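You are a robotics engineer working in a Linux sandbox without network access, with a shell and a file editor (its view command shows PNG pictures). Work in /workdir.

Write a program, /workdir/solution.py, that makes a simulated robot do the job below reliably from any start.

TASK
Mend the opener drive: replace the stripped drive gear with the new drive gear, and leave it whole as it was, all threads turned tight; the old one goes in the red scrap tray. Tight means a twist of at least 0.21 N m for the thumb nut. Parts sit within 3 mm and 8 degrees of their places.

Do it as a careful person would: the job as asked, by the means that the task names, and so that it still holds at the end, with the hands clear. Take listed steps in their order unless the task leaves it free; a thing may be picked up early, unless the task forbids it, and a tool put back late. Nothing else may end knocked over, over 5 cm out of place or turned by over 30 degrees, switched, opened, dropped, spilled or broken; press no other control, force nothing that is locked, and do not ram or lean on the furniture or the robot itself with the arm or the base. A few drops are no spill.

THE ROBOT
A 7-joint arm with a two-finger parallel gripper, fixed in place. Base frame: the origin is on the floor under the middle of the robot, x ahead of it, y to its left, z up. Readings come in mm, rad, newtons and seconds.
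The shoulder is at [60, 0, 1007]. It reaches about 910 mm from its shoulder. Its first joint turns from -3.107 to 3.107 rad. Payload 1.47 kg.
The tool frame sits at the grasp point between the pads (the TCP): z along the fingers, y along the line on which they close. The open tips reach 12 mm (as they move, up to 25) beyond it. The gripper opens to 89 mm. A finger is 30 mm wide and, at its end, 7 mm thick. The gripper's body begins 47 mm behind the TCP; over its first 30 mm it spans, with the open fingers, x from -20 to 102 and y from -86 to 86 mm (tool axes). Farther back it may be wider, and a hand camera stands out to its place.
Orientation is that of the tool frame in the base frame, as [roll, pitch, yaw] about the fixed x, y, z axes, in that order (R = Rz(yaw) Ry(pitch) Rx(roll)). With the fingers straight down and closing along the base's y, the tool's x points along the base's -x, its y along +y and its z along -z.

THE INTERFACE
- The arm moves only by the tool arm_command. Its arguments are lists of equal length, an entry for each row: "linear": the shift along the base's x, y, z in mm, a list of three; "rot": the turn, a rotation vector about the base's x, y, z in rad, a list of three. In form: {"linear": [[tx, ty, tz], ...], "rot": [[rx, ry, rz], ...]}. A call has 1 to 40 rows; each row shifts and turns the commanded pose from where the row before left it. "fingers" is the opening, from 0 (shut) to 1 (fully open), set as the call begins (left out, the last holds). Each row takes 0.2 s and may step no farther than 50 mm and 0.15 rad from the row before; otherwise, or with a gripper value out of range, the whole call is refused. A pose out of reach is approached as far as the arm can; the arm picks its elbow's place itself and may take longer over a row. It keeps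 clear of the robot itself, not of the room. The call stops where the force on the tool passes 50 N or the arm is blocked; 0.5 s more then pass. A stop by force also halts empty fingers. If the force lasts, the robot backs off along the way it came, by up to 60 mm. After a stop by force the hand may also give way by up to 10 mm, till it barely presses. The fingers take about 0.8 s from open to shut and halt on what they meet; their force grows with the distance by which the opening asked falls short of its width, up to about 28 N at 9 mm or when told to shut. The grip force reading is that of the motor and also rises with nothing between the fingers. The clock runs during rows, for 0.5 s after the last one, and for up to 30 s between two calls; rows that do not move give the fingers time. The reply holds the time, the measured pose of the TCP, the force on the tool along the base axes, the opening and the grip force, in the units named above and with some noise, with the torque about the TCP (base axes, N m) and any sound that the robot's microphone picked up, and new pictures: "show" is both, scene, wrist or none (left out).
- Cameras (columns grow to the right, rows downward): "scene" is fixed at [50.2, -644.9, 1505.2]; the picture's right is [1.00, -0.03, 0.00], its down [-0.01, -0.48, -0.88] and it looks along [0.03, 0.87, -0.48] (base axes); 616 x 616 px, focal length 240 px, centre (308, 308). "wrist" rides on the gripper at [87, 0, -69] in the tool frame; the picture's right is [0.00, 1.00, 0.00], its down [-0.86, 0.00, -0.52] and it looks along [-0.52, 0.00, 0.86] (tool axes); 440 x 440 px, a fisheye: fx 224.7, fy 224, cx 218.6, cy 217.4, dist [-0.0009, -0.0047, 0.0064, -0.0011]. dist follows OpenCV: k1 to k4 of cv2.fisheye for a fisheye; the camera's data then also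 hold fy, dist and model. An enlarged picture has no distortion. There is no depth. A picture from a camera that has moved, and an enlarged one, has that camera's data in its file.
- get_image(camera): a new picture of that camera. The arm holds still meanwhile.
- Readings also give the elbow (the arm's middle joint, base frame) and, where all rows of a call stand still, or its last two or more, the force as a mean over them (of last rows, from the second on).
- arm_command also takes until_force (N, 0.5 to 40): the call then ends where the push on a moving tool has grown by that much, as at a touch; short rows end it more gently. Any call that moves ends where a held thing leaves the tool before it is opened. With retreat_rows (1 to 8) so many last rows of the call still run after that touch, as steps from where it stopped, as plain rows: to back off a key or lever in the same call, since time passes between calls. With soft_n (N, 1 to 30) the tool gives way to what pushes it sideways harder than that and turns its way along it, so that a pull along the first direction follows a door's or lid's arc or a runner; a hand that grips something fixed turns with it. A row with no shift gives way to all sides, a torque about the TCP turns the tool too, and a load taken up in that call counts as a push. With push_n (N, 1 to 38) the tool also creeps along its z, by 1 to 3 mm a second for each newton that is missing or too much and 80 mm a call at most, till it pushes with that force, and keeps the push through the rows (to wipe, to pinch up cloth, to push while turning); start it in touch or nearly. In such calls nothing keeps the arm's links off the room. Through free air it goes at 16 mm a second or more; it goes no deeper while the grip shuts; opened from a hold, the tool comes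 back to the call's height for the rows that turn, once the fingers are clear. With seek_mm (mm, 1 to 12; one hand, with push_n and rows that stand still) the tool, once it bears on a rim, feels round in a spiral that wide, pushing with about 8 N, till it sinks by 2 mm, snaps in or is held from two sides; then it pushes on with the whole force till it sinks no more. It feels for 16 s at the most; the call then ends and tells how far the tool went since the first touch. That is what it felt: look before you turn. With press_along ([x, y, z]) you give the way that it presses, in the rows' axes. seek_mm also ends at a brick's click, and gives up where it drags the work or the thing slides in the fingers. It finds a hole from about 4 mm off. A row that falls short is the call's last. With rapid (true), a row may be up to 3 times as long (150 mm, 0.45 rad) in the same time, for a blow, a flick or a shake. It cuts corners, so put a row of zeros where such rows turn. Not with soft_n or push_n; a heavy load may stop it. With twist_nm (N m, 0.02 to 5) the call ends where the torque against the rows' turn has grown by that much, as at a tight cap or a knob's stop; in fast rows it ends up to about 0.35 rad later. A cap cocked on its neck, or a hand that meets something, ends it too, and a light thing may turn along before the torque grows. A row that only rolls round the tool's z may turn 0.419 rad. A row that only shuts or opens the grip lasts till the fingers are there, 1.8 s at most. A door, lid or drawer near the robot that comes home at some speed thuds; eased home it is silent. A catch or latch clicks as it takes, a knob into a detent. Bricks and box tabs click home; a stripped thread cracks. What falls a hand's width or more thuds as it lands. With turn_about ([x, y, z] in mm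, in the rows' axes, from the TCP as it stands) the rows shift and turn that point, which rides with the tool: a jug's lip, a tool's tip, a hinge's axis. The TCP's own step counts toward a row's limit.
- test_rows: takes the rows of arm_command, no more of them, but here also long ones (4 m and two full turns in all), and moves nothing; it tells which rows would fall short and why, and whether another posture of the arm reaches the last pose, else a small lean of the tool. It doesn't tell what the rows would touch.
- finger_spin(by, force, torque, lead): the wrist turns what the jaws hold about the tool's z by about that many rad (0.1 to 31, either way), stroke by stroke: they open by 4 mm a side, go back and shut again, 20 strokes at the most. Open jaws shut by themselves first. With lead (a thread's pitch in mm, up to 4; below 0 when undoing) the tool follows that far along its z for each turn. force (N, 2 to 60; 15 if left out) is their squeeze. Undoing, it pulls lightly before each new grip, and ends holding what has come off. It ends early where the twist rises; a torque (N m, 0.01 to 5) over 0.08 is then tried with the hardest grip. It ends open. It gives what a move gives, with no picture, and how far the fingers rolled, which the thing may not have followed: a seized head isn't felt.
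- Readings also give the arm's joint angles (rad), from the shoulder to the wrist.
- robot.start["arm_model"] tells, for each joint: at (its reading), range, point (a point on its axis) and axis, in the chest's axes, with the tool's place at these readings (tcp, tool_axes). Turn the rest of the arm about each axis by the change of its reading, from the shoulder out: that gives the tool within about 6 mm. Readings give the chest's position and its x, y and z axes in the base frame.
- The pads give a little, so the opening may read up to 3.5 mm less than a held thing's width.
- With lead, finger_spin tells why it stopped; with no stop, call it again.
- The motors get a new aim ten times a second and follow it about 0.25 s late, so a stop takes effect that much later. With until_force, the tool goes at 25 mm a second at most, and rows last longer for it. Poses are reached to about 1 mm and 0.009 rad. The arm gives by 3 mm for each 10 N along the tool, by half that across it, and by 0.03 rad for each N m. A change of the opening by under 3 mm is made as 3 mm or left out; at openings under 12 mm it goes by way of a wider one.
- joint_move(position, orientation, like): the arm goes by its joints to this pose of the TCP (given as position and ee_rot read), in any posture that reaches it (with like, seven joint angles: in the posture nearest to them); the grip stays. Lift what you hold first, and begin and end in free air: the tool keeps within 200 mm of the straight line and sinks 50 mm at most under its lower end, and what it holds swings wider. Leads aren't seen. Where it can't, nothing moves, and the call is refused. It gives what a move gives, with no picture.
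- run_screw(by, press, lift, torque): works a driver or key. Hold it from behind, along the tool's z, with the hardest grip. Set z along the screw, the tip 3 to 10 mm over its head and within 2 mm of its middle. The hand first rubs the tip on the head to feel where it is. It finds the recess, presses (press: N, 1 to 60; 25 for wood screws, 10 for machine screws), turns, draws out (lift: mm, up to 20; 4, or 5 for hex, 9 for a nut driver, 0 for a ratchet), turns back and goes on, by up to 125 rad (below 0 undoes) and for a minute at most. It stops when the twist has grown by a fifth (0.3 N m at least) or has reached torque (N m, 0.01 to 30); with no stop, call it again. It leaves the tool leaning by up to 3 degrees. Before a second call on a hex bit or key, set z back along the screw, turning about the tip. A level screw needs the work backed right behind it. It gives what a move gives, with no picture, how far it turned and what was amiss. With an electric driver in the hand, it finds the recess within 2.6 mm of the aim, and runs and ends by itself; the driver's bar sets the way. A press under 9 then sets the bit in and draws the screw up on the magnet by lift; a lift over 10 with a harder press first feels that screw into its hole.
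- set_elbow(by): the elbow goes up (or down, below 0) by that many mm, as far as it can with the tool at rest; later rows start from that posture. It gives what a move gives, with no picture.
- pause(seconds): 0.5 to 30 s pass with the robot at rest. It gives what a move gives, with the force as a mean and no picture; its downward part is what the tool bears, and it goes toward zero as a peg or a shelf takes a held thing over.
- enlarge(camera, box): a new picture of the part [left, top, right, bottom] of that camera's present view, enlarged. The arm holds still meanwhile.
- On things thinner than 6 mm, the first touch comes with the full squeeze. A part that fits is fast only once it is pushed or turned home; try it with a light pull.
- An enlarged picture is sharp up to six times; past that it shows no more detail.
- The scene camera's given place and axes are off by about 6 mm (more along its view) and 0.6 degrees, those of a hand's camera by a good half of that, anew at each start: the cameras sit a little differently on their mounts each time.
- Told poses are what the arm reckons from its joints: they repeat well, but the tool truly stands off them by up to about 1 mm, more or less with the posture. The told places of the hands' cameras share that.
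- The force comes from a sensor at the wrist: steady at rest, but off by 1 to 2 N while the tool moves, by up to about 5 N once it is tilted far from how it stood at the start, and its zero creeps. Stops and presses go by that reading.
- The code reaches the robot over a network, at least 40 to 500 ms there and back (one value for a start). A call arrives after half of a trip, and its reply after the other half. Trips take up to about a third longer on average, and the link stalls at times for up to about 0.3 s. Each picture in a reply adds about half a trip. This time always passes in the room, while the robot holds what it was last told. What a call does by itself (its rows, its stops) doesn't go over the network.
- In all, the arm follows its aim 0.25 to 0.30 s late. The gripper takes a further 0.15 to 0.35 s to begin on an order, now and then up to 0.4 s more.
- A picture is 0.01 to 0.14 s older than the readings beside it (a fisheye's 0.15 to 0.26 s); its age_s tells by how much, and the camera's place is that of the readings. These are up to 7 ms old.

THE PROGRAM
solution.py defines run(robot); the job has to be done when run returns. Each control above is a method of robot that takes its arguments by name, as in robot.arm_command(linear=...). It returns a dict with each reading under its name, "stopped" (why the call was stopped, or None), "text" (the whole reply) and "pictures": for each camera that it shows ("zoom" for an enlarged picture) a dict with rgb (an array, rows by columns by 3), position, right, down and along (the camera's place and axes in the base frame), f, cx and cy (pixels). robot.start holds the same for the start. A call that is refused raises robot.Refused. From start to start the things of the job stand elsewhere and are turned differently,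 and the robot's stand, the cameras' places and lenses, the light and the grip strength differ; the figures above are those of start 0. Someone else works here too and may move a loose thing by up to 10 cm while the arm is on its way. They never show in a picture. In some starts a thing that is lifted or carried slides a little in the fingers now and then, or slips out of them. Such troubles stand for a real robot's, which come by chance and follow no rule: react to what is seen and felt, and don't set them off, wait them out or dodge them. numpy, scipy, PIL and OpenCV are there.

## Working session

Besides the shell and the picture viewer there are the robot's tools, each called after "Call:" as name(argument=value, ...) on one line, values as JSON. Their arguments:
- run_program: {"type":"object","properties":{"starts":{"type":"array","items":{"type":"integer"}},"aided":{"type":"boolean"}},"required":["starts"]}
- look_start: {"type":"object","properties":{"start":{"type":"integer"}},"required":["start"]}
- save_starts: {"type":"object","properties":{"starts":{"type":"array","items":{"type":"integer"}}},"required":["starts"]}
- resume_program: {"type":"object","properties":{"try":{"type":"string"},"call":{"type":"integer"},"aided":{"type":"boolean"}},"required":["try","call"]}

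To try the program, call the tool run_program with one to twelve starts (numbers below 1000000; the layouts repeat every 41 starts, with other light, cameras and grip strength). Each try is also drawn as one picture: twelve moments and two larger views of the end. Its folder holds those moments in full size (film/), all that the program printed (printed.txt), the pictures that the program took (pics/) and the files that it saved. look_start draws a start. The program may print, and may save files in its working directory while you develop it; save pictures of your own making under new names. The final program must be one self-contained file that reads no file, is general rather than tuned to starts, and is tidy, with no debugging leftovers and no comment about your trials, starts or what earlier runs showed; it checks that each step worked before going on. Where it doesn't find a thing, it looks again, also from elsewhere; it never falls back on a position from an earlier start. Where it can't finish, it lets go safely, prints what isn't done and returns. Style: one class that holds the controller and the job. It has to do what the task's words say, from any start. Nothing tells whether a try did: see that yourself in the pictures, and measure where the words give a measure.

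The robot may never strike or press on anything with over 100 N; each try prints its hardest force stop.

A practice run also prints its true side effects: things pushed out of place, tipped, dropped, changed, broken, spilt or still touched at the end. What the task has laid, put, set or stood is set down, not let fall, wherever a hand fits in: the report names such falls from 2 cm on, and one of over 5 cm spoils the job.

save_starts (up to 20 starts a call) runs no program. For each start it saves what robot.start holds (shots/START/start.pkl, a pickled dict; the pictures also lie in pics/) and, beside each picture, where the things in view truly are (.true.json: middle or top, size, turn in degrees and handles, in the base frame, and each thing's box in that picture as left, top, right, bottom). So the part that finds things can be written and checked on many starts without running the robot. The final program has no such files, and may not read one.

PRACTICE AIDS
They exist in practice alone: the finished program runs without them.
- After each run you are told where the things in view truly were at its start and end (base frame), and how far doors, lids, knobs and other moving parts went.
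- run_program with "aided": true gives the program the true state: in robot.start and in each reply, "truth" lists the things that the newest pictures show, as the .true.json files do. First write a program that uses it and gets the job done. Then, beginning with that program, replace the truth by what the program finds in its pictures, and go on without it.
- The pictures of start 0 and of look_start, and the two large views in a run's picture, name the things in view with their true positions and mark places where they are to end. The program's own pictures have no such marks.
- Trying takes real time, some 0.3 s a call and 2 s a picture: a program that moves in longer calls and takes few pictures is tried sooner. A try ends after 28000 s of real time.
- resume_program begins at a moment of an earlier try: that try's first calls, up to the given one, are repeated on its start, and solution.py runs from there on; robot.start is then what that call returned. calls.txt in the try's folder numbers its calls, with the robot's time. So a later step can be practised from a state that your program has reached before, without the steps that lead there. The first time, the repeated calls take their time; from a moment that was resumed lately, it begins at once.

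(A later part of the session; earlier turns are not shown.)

```bash
cd /workdir; grep -v '^ *\. ' runs/019_start0/printed.txt | cut -c1-230 | head -330
```

```text
> find_drive ()  t0 call 0
  > drive_in ((view-1, view-1), 0.35)  t0 call 0
    ~ search drive (P([504. 532. 740.] yaw 131.8 tilt 0.0 sc 0.50), P([448. 616. 740.] yaw 120.3 tilt 0.0 sc 0.11), P([672. 588. 740.] yaw 45.8 tilt 0.0 sc 0.05))
    ~ search drive (P([492. 500. 740.] yaw 137.5 tilt 0.0 sc 0.60), P([624. 628. 740.] yaw 171.9 tilt 0.0 sc 0.11), P([412. 560. 740.] yaw 154.7 tilt 0.0 sc 0.04))
  < drive_in True  cpu 1.3
  * view 0
  > drive_in ((view0), 0.45)  t4 call 3
    ~ search drive (P([492. 500. 740.] yaw 137.5 tilt 0.0 sc 0.85), P([608. 552. 740.] yaw 17.2 tilt 0.0 sc 0.08), P([208. -76. 740.] yaw 0.0 tilt 0.0 sc 0.04))
  < drive_in True  cpu 0.7
  > calibrate ()  t4 call 3
    * view 1
    * view 2
    * view 3
    * view 4
    * view 5
    * view 6
    * view 7
    * view 8
    * view 9
    * view 10
  < calibrate True mount [ 5.29 -1.22 -3.86] [ 1.55  1.03 -5.87] origin [488.88 501.42 740.38] -44.98 TRUE [488.0, 502.0, 830.0] -45.0 cpu 0.5
< find_drive None  cpu 2.6
> locate (new)  t39 call 35
  > sight (new, [ 517.   388.1 1005.5], 300, (0))  t40 call 36
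    * view 11
    ~ search new drive gear (P([592.   388.1  740.38] yaw 0.0 tilt 0.0 sc 0.96), P([257.   235.6  740.38] yaw 0.0 tilt 0.0 sc 0.48), P([479.5  218.1  740.38] yaw 0.0 tilt 0.0 sc 0.46))
    > inspect (new, P([592.   388.1  740.38] yaw 0.0 tilt 0.0 sc 0.96))  t42 call 38
      * view 12
      ~ fit P([592.05 388.98 740.94] yaw 0.6 tilt 0.3 sc 0.61)
    < inspect P([592.19 389.06 740.5 ] yaw 23.1 tilt 0.0 sc 0.59) ERR [ 0.19 -0.94  0.5 ] yaw -0.9 tilt 0.0 vs 0 cpu 0.3
  < sight True ERR [ 0.19 -0.94  0.5 ] yaw -0.9 tilt 0.0 vs 0 cpu 0.9
< locate None  cpu 0.9
> locate (tray)  t42 call 39
  > sight (tray, [ 517.3  387.9 1005.5], 300, (0))  t44 call 40
    * view 13
    ~ search scrap tray (P([312.3  597.9  740.38] yaw 22.9 tilt 0.0 sc 0.88), P([362.3  522.9  740.38] yaw 40.1 tilt 0.0 sc 0.09), P([237.3  547.9  740.38] yaw 40.1 tilt 0.0 sc 0.07))
  < sight True ERR [-0.7   5.9   0.38] yaw 0.9 tilt 0.0 vs 0 cpu 0.3
< locate None  cpu 0.3
> bring (nut, park)  t45 call 42
  > pick (nut)  t45 call 42
    > unscrew ()  t45 call 42
    < unscrew True  cpu 0.3
  < pick True  cpu 0.3
  > measure_hold ()  t198 call 133
    * view 14
    ~ fit P([489.31 501.89 876.29] yaw -147.0 tilt 0.7 sc 0.62)
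  < measure_hold True ERR [ 1.34 -1.18  0.29] yaw 0.0 tilt 0.7 vs 1 hold P([-0.36  0.3  27.91] yaw -57.0 tilt 0.5 sc -1.00) pitch 0.006 cpu 0.2
  > set_down ()  t200 call 135
    > plan_spot (False)  t200 call 135
    < plan_spot ([361.61 463.2  740.38], -0.79, 0.00)  cpu 0.2
    > notice_moves ()  t202 call 136
      * view 15
      ~ search new drive gear (P([619.69 496.56 740.38] yaw 0.0 tilt 0.0 sc 0.33), P([474.69 361.56 740.38] yaw 0.0 tilt 0.0 sc 0.18), P([487.19 476.56 740.38] yaw 0.0 tilt 0.0 sc 0.11))
      ~ search scrap tray (P([312.3  592.9  740.38] yaw 22.9 tilt 0.0 sc 0.93), P([262.3  667.9  740.38] yaw 40.1 tilt 0.0 sc 0.13), P([392.3  647.9  740.38] yaw 45.8 tilt 0.0 sc 0.07))
    < notice_moves False  cpu 0.5
  < set_down None  cpu 0.7
< bring None  cpu 1.2
> bring (limit, park)  t215 call 144
  > pick (limit)  t215 call 144
  < pick True  cpu 0.0
  > measure_hold ()  t222 call 148
    * view 16
    ~ fit P([489.47 500.67 875.63] yaw -44.7 tilt 0.2 sc 0.86)
  < measure_hold True ERR [ 1.48 -1.36 -0.38] yaw 0.3 tilt 0.2 vs 0 hold P([-0.71  0.2  28.28] yaw 179.7 tilt 0.5 sc -1.00) pitch 0.009 cpu 0.2
  > set_down ()  t224 call 150
    > plan_spot (False)  t224 call 150
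    < plan_spot ([396.27 418.66 740.38], -0.79, 0.00)  cpu 0.2
    > notice_moves ()  t226 call 151
      * view 17
      ~ search new drive gear (P([492.19 319.06 740.38] yaw 0.0 tilt 0.0 sc 0.51), P([554.69 426.56 740.38] yaw 0.0 tilt 0.0 sc 0.49), P([522.19 439.06 740.38] yaw 0.0 tilt 0.0 sc 0.43))
      ~ search scrap tray (P([312.3  592.9  740.38] yaw 22.9 tilt 0.0 sc 0.93), P([232.3  547.9  740.38] yaw 40.1 tilt 0.0 sc 0.07), P([357.3  512.9  740.38] yaw 34.4 tilt 0.0 sc 0.06))
      ~ search thumb nut (P([359.45 463.73 740.38] yaw 0.0 tilt 0.0 sc 0.99), P([289.45 403.73 740.38] yaw 0.0 tilt 0.0 sc 0.69), P([475.45 351.73 740.38] yaw 0.0 tilt 0.0 sc 0.68))
    < notice_moves False  cpu 0.4
  < set_down RAISED InterruptedError()
  > recover (limit)  t230 call 154
    > locate (limit) {'fallen': True} t234 call 156
      > sight (limit, [396.19 419.25 799.73], 110, (0, 30, 65, 100))  t237 call 158
        * view 18
        ~ search limit gear (P([394.19 427.25 740.38] yaw 0.0 tilt 0.0 sc 0.91), P([382.19 439.25 740.38] yaw 0.0 tilt 0.0 sc 0.50), P([302.19 403.25 740.38] yaw 0.0 tilt 0.0 sc 0.48))
        ~ search limit gear (P([538.88 433.42 770.38] yaw 0.0 tilt 0.0 sc 0.71), P([442.88 499.42 770.38] yaw 0.0 tilt 0.0 sc 0.32), P([522.88 431.42 770.38] yaw 0.0 tilt 0.0 sc 0.32))
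        ~ search limit gear (P([502.88 443.42 805.38] yaw 0.0 tilt 0.0 sc 0.51), P([424.88 493.42 805.38] yaw 0.0 tilt 0.0 sc 0.40), P([486.88 441.42 805.38] yaw 0.0 tilt 0.0 sc 0.25))
        ~ search limit gear (P([410.88 485.42 840.38] yaw 0.0 tilt 0.0 sc 0.35), P([414.88 443.42 840.38] yaw 0.0 tilt 0.0 sc 0.18), P([446.88 451.42 840.38] yaw 0.0 tilt 0.0 sc 0.15))
        > inspect (limit, P([394.19 427.25 740.38] yaw 0.0 tilt 0.0 sc 0.91))  t238 call 160
          * view 19
          ~ fit P([393.68 426.81 740.48] yaw -7.3 tilt 0.8 sc 0.61)
        < inspect P([393.88 426.61 740.35] yaw -7.4 tilt 0.0 sc 0.63) ERR [ 0.88 -0.39  0.35] yaw -0.4 tilt 0.0 vs 0 cpu 0.3
      < sight True ERR [ 0.88 -0.39  0.35] yaw -0.4 tilt 0.0 vs 0 cpu 0.4
    < locate None  cpu 0.4
  < recover None  cpu 0.4
< bring None  cpu 1.2
> bring (bracket, park)  t238 call 161
  > pick (bracket)  t238 call 161
  < pick True  cpu 0.0
  > measure_hold ()  t247 call 165
    * view 20
    ~ fit P([489.52 500.56 876.42] yaw -45.0 tilt 0.3 sc 0.66)
  < measure_hold True ERR [ 1.5  -1.42 -0.58] yaw -0.0 tilt 0.3 vs 0 hold P([-1.37  0.03 27.38] yaw 180.0 tilt 0.4 sc -1.00) pitch -0.006 cpu 0.3
  > set_down ()  t248 call 167
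    > plan_spot (False)  t248 call 167
    < plan_spot ([465.59 349.39 740.38], -0.79, 0.00)  cpu 0.1
    > notice_moves ()  t251 call 168
      * view 21
      ~ search new drive gear (P([592.19 389.06 740.38] yaw 0.0 tilt 0.0 sc 0.98), P([547.19 374.06 740.38] yaw 0.0 tilt 0.0 sc 0.49), P([499.69 476.56 740.38] yaw 0.0 tilt 0.0 sc 0.32))
      ~ search scrap tray (P([432.3  572.9  740.38] yaw 34.4 tilt 0.0 sc 0.02), P([327.3  542.9  740.38] yaw 28.6 tilt 0.0 sc 0.01))
      ~ search thumb nut (P([361.45 463.73 740.38] yaw 0.0 tilt 0.0 sc 1.00), P([393.45 425.73 740.38] yaw 0.0 tilt 0.0 sc 0.99), P([349.45 349.73 740.38] yaw 0.0 tilt 0.0 sc 0.64))
      ~ search limit gear (P([393.88 426.61 740.38] yaw 0.0 tilt 0.0 sc 0.80), P([351.88 352.61 740.38] yaw 0.0 tilt 0.0 sc 0.45), P([327.88 338.61 740.38] yaw 0.0 tilt 0.0 sc 0.42))
    < notice_moves False  cpu 0.2
  < set_down None  cpu 0.4
< bring None  cpu 0.7
> bring (bush, park)  t263 call 175
  > pick (bush)  t263 call 175
  < pick True  cpu 0.0
  > measure_hold ()  t272 call 179
    * view 22
    ~ fit P([489.2  500.49 874.99] yaw -44.9 tilt 0.1 sc 0.85)
  < measure_hold True ERR [ 1.21 -1.5  -0.01] yaw 0.1 tilt 0.1 vs 0 hold P([-1.07  0.24 29.82] yaw 179.8 tilt 0.3 sc -1.00) pitch -0.001 cpu 0.2
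  > set_down ()  t273 call 181
    > plan_spot (False)  t273 call 181
    < plan_spot ([307.16 478.03 740.38], -0.79, 0.00)  cpu 0.2
    > notice_moves ()  t277 call 183
      * view 23
      ~ search new drive gear (P([474.69 506.56 740.38] yaw 0.0 tilt 0.0 sc 0.08))
      ~ search scrap tray (P([312.3  592.9  740.38] yaw 22.9 tilt 0.0 sc 0.93), P([287.3  682.9  740.38] yaw 11.5 tilt 0.0 sc 0.13), P([402.3  617.9  740.38] yaw 11.5 tilt 0.0 sc 0.07))
      ~ search thumb nut (P([359.45 463.73 740.38] yaw 0.0 tilt 0.0 sc 0.99), P([383.45 441.73 740.38] yaw 0.0 tilt 0.0 sc 0.75), P([343.45 471.73 740.38] yaw 0.0 tilt 0.0 sc 0.62))
      ~ search limit gear (P([463.88 506.61 740.38] yaw 0.0 tilt 0.0 sc 0.42), P([391.88 532.61 740.38] yaw 0.0 tilt 0.0 sc 0.34), P([507.88 526.61 740.38] yaw 0.0 tilt 0.0 sc 0.31))
      ~ search shaft bracket (P([470.06 385.22 740.38] yaw 63.0 tilt 0.0 sc 0.14), P([410.06 357.22 740.38] yaw 5.7 tilt 0.0 sc 0.03))
    < notice_moves False  cpu 0.7
  < set_down None  cpu 0.8
< bring None  cpu 1.1
> locate (tray)  t290 call 191
  > sight (tray, [312.3  597.9  740.38], 150, (0))  t292 call 192
    * view 24
    ~ search scrap tray (P([312.3  592.9  740.38] yaw 22.9 tilt 0.0 sc 0.94), P([352.3  507.9  740.38] yaw 22.9 tilt 0.0 sc 0.10), P([402.3  612.9  740.38] yaw 11.5 tilt 0.0 sc 0.07))
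  < sight True ERR [-0.7   0.9   0.38] yaw 0.9 tilt 0.0 vs 0 cpu 0.4
< locate None  cpu 0.4
> bring (old, scrap)  t293 call 194
  > pick (old)  t293 call 194
  < pick True  cpu 0.0
  > measure_hold ()  t305 call 199
    * view 25
    ~ fit P([488.44 502.26 876.86] yaw -45.4 tilt 0.9 sc 0.64)
  < measure_hold True ERR [0.65 0.07 0.85] yaw -0.4 tilt 0.9 vs 0 hold P([ 1.51  0.06 48.64] yaw -179.8 tilt 1.1 sc -1.00) pitch 0.019 cpu 0.2
  > scrap ()  t306 call 201
    > set_down () {'in_tray': True} t306 call 201
      > plan_spot (True)  t306 call 201
      < plan_spot ([312.3  592.9  744.38], -0.79, 0.00)  cpu 0.0
      > notice_moves ()  t309 call 202
        * view 26
        ~ search new drive gear ()
        ~ search scrap tray (P([312.3  592.9  740.38] yaw 22.9 tilt 0.0 sc 0.60), P([227.3  557.9  740.38] yaw 22.9 tilt 0.0 sc 0.05), P([407.3  647.9  740.38] yaw 51.6 tilt 0.0 sc 0.04))
        ~ search thumb nut (P([307.45 473.73 740.38] yaw 0.0 tilt 0.0 sc 0.36), P([241.45 487.73 740.38] yaw 0.0 tilt 0.0 sc 0.31), P([291.45 485.73 740.38] yaw 0.0 tilt 0.0 sc 0.29))
        ~ search limit gear (P([307.88 476.61 740.38] yaw 0.0 tilt 0.0 sc 0.30), P([293.88 484.61 740.38] yaw 0.0 tilt 0.0 sc 0.10), P([289.88 428.61 740.38] yaw 0.0 tilt 0.0 sc 0.09))
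        ~ search shaft bracket ()
        ~ search bronze bushing (P([306.24 479.83 740.38] yaw 0.0 tilt 0.0 sc 0.65), P([301.74 493.33 740.38] yaw 0.0 tilt 0.0 sc 0.51), P([280.74 523.33 740.38] yaw 0.0 tilt 0.0 sc 0.39))
      < notice_moves False  cpu 0.5
    < set_down None  cpu 0.5
    > locate (tray)  t322 call 210
      > sight (tray, [312.3  592.9  740.38], 150, (0))  t324 call 211
        * view 27
        ~ search scrap tray (P([312.3  592.9  740.38] yaw 22.9 tilt 0.0 sc 0.91), P([362.3  502.9  740.38] yaw 34.4 tilt 0.0 sc 0.14), P([412.3  612.9  740.38] yaw 5.7 tilt 0.0 sc 0.10))
      < sight True ERR [-0.7   0.9   0.38] yaw 0.9 tilt 0.0 vs 0 cpu 0.3
    < locate None  cpu 0.3
    > sight (old, [312.3  592.9  740.38], 90)  t325 call 213
      * view 28
      ~ search stripped drive gear (P([314.8  592.9  740.38] yaw 0.0 tilt 0.0 sc 0.97), P([279.8  620.4  740.38] yaw 0.0 tilt 0.0 sc 0.05))
      > inspect (old, P([314.8  592.9  740.38] yaw 0.0 tilt 0.0 sc 0.97))  t325 call 214
        * view 29
        ~ fit P([313.41 592.81 744.42] yaw 4.1 tilt 0.2 sc 0.82)
      < inspect P([313.41 592.81 744.42] yaw 139.1 tilt 0.2 sc 0.82) ERR [ 1.42 -0.24  0.42] yaw -0.9 tilt 0.2 vs 0 cpu 0.2
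    < sight True ERR [ 1.42 -0.24  0.42] yaw -0.9 tilt 0.2 vs 0 cpu 0.2
  < scrap True  cpu 1.0
< bring None  cpu 1.2
> bring (new, put_on)  t325 call 215
  > locate (new) {'fallen': True} t325 call 215
    > sight (new, [592.19 389.06 740.5 ], 110, (0, 30, 65, 100))  t329 call 216
      * view 30
      ~ search new drive gear (P([592.19 389.06 740.38] yaw 0.0 tilt 0.0 sc 1.00), P([594.69 429.06 740.38] yaw 0.0 tilt 0.0 sc 0.28), P([489.69 414.06 740.38] yaw 0.0 tilt 0.0 sc 0.23))
      ~ search new drive gear (P([493.88 421.42 770.38] yaw 0.0 tilt 0.0 sc 0.21), P([578.88 428.92 770.38] yaw 0.0 tilt 0.0 sc 0.15), P([563.88 491.42 770.38] yaw 0.0 tilt 0.0 sc 0.10))
      ~ search new drive gear (P([511.38 426.42 805.38] yaw 0.0 tilt 0.0 sc 0.28), P([568.88 423.92 805.38] yaw 0.0 tilt 0.0 sc 0.23), P([563.88 466.42 805.38] yaw 0.0 tilt 0.0 sc 0.18))
      ~ search new drive gear (P([536.38 428.92 840.38] yaw 0.0 tilt 0.0 sc 0.21), P([576.38 431.42 840.38] yaw 0.0 tilt 0.0 sc 0.20), P([553.88 458.92 840.38] yaw 0.0 tilt 0.0 sc 0.19))
      > inspect (new, P([592.19 389.06 740.38] yaw 0.0 tilt 0.0 sc 1.00))  t330 call 218
        * view 31
        ~ fit P([592.61 389.15 740.99] yaw 0.6 tilt 0.2 sc 0.84)
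      < inspect P([592.75 388.94 740.57] yaw 23.1 tilt 0.0 sc 0.87) ERR [ 0.75 -1.06  0.57] yaw -0.9 tilt 0.0 vs 0 cpu 0.2
    < sight True ERR [ 0.75 -1.06  0.57] yaw -0.9 tilt 0.0 vs 0 cpu 0.3
  < locate None  cpu 0.3
  > pick (new)  t330 call 219
    > plan_grasp (new)  t330 call 219
    < plan_grasp (4.32, 0.00)  cpu 0.0
    > inspect (new, P([592.75 388.94 740.57] yaw 23.1 tilt 0.0 sc 0.87))  t335 call 221
      * view 32
      ~ fit P([592.99 389.18 740.97] yaw 23.2 tilt 0.2 sc 0.86)
    < inspect P([592.84 388.98 740.66] yaw 23.1 tilt 0.0 sc 0.85) ERR [ 0.84 -1.02  0.66] yaw -0.9 tilt 0.0 vs 0 cpu 0.2
  < pick True  cpu 0.3
  > measure_hold ()  t346 call 226
    * view 33
    ~ fit P([593.04 389.1  876.57] yaw 23.1 tilt 0.1 sc 0.73)
  < measure_hold True ERR [ 1.   -0.89  0.57] yaw -0.9 tilt 0.1 vs 0 hold P([ 0.2   0.03 48.03] yaw 44.2 tilt 0.2 sc -1.00) pitch 0.001 cpu 0.2
  > put_on ()  t347 call 228
    > measure_hold ()  t350 call 230
      * view 34
      ~ fit P([488.31 501.35 876.  ] yaw -44.8 tilt 0.2 sc 0.77)
    < measure_hold True ERR [ 1.34 -0.6   1.  ] yaw -0.8 tilt 0.2 vs 0 hold P([ 0.   -0.37 48.21] yaw 44.1 tilt 0.2 sc -1.00) pitch 0.001 cpu 0.2
    > slide_on (46.50)  t353 call 233
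    < slide_on True  cpu 0.0
    > on_shaft (new)  t366 call 237
      * view 35
      ~ fit P([488.46 501.6  786.42] yaw -44.8 tilt 0.2 sc 0.59)
    < on_shaft P([488.46 501.6  786.42] yaw -44.8 tilt 0.2 sc 0.59) ERR [ 0.51 -0.38  0.42] yaw -0.8 tilt 0.2 vs 0 cpu 0.2
  < put_on True  cpu 0.5
< bring None  cpu 1.3
> bring (bush, put_on)  t372 call 240
  > locate (bush) {'fallen': True} t372 call 240
    > sight (bush, [307.74 478.33 739.59], 110, (0, 30, 65, 100))  t374 call 241
      * view 36
      ~ search bronze bushing (P([307.24 479.33 740.38] yaw 0.0 tilt 0.0 sc 0.94), P([286.24 521.33 740.38] yaw 0.0 tilt 0.0 sc 0.35), P([283.24 582.83 740.38] yaw 0.0 tilt 0.0 sc 0.29))
      ~ search bronze bushing (P([419.88 492.42 770.38] yaw 0.0 tilt 0.0 sc 0.11), P([418.38 517.92 770.38] yaw 0.0 tilt 0.0 sc 0.08), P([398.88 508.92 770.38] yaw 0.0 tilt 0.0 sc 0.07))
      ~ search bronze bushing ()
      ~ search bronze bushing ()
      > inspect (bush, P([307.24 479.33 740.38] yaw 0.0 tilt 0.0 sc 0.94))  t375 call 243
        * view 37
        ~ fit P([307.77 478.67 739.26] yaw 0.2 tilt 1.3 sc 0.94)
      < inspect P([307.61 478.74 740.38] yaw 29.7 tilt 0.0 sc 0.89) ERR [ 1.61 -0.26  0.38] yaw 7.2 tilt 0.0 vs 0 cpu 0.2
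    < sight True ERR [ 1.61 -0.26  0.38] yaw 0.1 tilt 0.0 vs 0 cpu 0.3
  < locate None  cpu 0.3
  > pick (bush)  t375 call 244
    > plan_grasp (bush)  t375 call 244
    < plan_grasp (-0.78, 0.00)  cpu 0.0
    > inspect (bush, P([307.61 478.74 740.38] yaw -44.9 tilt 0.0 sc 0.89))  t378 call 246
      * view 38
      ~ fit P([307.31 478.51 740.14] yaw -44.9 tilt 0.5 sc 0.93)
    < inspect P([307.23 478.52 740.37] yaw -26.3 tilt 0.0 sc 0.96) ERR [ 1.23 -0.48  0.37] yaw -3.8 tilt 0.0 vs 0 cpu 0.2
  < pick True  cpu 0.3
  > measure_hold ()  t389 call 251
    * view 39
    ~ fit P([307.76 477.61 875.96] yaw -44.9 tilt 0.2 sc 0.90)
  < measure_hold True ERR [ 1.74 -1.38 -0.04] yaw 0.1 tilt 0.2 vs 0 hold P([-0.33  0.1  29.84] yaw 179.7 tilt 0.2 sc -1.00) pitch -0.001 cpu 0.2
  > put_on ()  t390 call 253
    > measure_hold ()  t393 call 254
      * view 40
      ~ fit P([488.98 500.83 876.02] yaw -44.9 tilt 0.3 sc 0.94)
    < measure_hold True ERR [ 1.95 -1.16  0.02] yaw 0.1 tilt 0.3 vs 0 hold P([-0.33  0.26 29.88] yaw 179.7 tilt 0.3 sc -1.00) pitch -0.002 cpu 0.2
    > slide_on (82.50)  t396 call 257
    < slide_on True  cpu 0.0
    > on_shaft (bush)  t406 call 261
      * view 41
      ~ fit P([489.2  501.76 822.37] yaw -34.5 tilt 0.2 sc 0.64)
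    < on_shaft P([489.2  501.76 822.37] yaw -34.5 tilt 0.2 sc 0.64) ERR [ 1.2  -1.25  0.37] yaw 10.5 tilt 0.2 vs 0 cpu 0.2
  < put_on True  cpu 0.4
< bring None  cpu 1.1
> bring (bracket, put_on)  t408 call 264
  > locate (bracket) {'fallen': True} t408 call 264
    > sight (bracket, [466.06 349.22 739.92], 110, (0, 30, 65, 100))  t410 call 265
      * view 42
      ~ search shaft bracket (P([464.06 351.22 740.38] yaw 137.5 tilt 0.0 sc 0.92), P([408.06 407.22 740.38] yaw 137.5 tilt 0.0 sc 0.39), P([524.06 303.22 740.38] yaw 149.0 tilt 0.0 sc 0.17))
      ~ search shaft bracket (P([402.88 411.42 770.38] yaw 137.5 tilt 0.0 sc 0.37), P([470.88 415.42 770.38] yaw 45.8 tilt 0.0 sc 0.04))
      ~ search shaft bracket (P([398.88 411.42 805.38] yaw 143.2 tilt 0.0 sc 0.25), P([466.88 411.42 805.38] yaw 34.4 tilt 0.0 sc 0.09))
      ~ search shaft bracket (P([450.88 415.42 840.38] yaw 40.1 tilt 0.0 sc 0.14))
      > inspect (bracket, P([464.06 351.22 740.38] yaw 137.5 tilt 0.0 sc 0.92))  t412 call 267
        * view 43
        ~ fit P([465.51 349.8  740.65] yaw 134.9 tilt 1.0 sc 0.48)
      < inspect P([465.73 349.62 740.45] yaw 135.0 tilt 0.0 sc 0.47) ERR [ 1.73 -1.38  0.45] yaw -0.0 tilt 0.0 vs 0 cpu 0.4
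    < sight True ERR [ 1.73 -1.38  0.45] yaw -0.0 tilt 0.0 vs 0 cpu 0.6
  < locate None  cpu 0.6
  > pick (bracket)  t412 call 268
    > plan_grasp (bracket)  t412 call 268
    < plan_grasp (-0.79, 0.00)  cpu 0.0
    > inspect (bracket, P([465.73 349.62 740.45] yaw -45.0 tilt 0.0 sc 0.47))  t416 call 271
      * view 44
      ~ fit P([464.61 349.65 740.99] yaw -45.1 tilt 3.0 sc 0.56)
    < inspect P([465.17 349.67 740.38] yaw -45.1 tilt 0.0 sc 0.53) ERR [ 1.18 -1.33  0.38] yaw -0.1 tilt 0.0 vs 0 cpu 0.3
  < pick True  cpu 0.3
  > measure_hold ()  t428 call 277
    * view 45
    ~ fit P([465.13 349.02 877.82] yaw -45.2 tilt 0.3 sc 0.70)
  < measure_hold True ERR [ 1.11 -0.96 -0.18] yaw -0.2 tilt 0.3 vs 0 hold P([-0.59  0.56 25.28] yaw -180.0 tilt 0.1 sc -1.00) pitch -0.001 cpu 0.3
  > put_on ()  t430 call 279
    > measure_hold ()  t432 call 280
      * view 46
      ~ fit P([488.39 500.76 877.75] yaw -45.2 tilt 0.3 sc 0.68)
    < measure_hold True ERR [ 1.37 -1.22 -0.25] yaw -0.2 tilt 0.3 vs 0 hold P([-0.74  0.07 25.26] yaw 180.0 tilt 0.1 sc -1.00) pitch -0.001 cpu 0.3
    > slide_on (85.50)  t435 call 284
    < slide_on True  cpu 0.0
    > on_shaft (bracket)  t444 call 287
      * view 47
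      ~ fit P([489.39 501.93 825.08] yaw -45.1 tilt 3.2 sc 0.63)
    < on_shaft P([489.39 501.93 825.08] yaw -45.1 tilt 3.2 sc 0.63) ERR [ 1.18 -1.25  0.07] yaw -0.1 tilt 3.2 vs 0 cpu 0.2
  < put_on True  cpu 0.5
< bring None  cpu 1.7
> bring (limit, put_on)  t447 call 291
  > locate (limit) {'fallen': True} t447 call 291
    > sight (limit, [393.88 426.61 740.35], 110, (0, 30, 65, 100))  t450 call 293
      * view 48
      ~ search limit gear (P([393.88 426.61 740.38] yaw 0.0 tilt 0.0 sc 0.91), P([299.88 408.61 740.38] yaw 0.0 tilt 0.0 sc 0.50), P([383.88 440.61 740.38] yaw 0.0 tilt 0.0 sc 0.48))
      ~ search limit gear (P([452.88 489.42 770.38] yaw 0.0 tilt 0.0 sc 0.30), P([398.88 437.42 770.38] yaw 0.0 tilt 0.0 sc 0.28), P([466.88 475.42 770.38] yaw 0.0 tilt 0.0 sc 0.27))
      ~ search limit gear (P([428.88 495.42 805.38] yaw 0.0 tilt 0.0 sc 0.48), P([440.88 483.42 805.38] yaw 0.0 tilt 0.0 sc 0.32), P([436.88 435.42 805.38] yaw 0.0 tilt 0.0 sc 0.18))
      ~ search limit gear (P([408.88 491.42 840.38] yaw 0.0 tilt 0.0 sc 0.51), P([422.88 481.42 840.38] yaw 0.0 tilt 0.0 sc 0.32), P([410.88 447.42 840.38] yaw 0.0 tilt 0.0 sc 0.15))
      > inspect (limit, P([393.88 426.61 740.38] yaw 0.0 tilt 0.0 sc 0.91))  t451 call 295
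        * view 49
        ~ fit P([392.08 428.55 744.5 ] yaw -7.2 tilt 3.6 sc 0.66)
      < inspect P([392.08 428.55 744.5 ] yaw -7.2 tilt 3.6 sc 0.66) ERR [-0.57  1.18  4.48] yaw -0.2 tilt 3.6 vs 0 cpu 0.2
    < sight True ERR [-0.57  1.18  4.48] yaw -0.3 tilt 3.6 vs 0 cpu 0.3
  < locate None  cpu 0.3
  > pick (limit)  t451 call 296
    > plan_grasp (limit)  t451 call 296
    < plan_grasp (-0.32, 0.00)  cpu 0.0
    > inspect (limit, P([392.08 428.55 744.5 ] yaw -52.3 tilt 3.6 sc 0.66))  t456 call 299
      * view 50
      ~ fit P([392.51 426.86 741.93] yaw -52.3 tilt 1.5 sc 0.78)
    < inspect P([393.84 426.45 740.32] yaw -52.4 tilt 0.0 sc 0.74) ERR [ 0.84 -0.55  0.32] yaw -0.4 tilt 0.0 vs 0 cpu 0.2
  < pick True  cpu 0.3
  > measure_hold ()  t469 call 306
    * view 51
    ~ fit P([394.44 426.23 875.87] yaw -52.3 tilt 0.2 sc 0.82)
  < measure_hold True ERR [ 1.46 -0.79 -0.13] yaw -0.3 tilt 0.2 vs 0 hold P([-0.21  0.09 28.03] yaw -146.3 tilt 0.5 sc -1.00) pitch 0.008 cpu 0.2
  > put_on ()  t470 call 308
    > measure_hold ()  t473 call 309
      * view 52
      ~ fit P([488.71 500.74 876.33] yaw -44.8 tilt 0.6 sc 0.79)
    < measure_hold True ERR [ 1.65 -1.32  0.33] yaw 0.2 tilt 0.6 vs 1 hold P([-0.26  0.25 27.88] yaw -146.5 tilt 0.6 sc -1.00) pitch 0.009 cpu 0.2
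    > slide_on (96.50)  t475 call 312
    < slide_on True  cpu 0.0
    > on_shaft (limit)  t482 call 315
      * view 53
      ~ fit P([488.46 501.16 836.28] yaw -44.5 tilt 0.4 sc 0.59)
    < on_shaft P([488.46 501.16 836.28] yaw -44.5 tilt 0.4 sc 0.59) ERR [ 1.48 -0.89  0.28] yaw -0.5 tilt 0.4 vs 0 cpu 0.2
  < put_on True  cpu 0.4
< bring None  cpu 1.2
> bring (nut, put_on)  t486 call 318
  > locate (nut) {'fallen': True} t486 call 318
```

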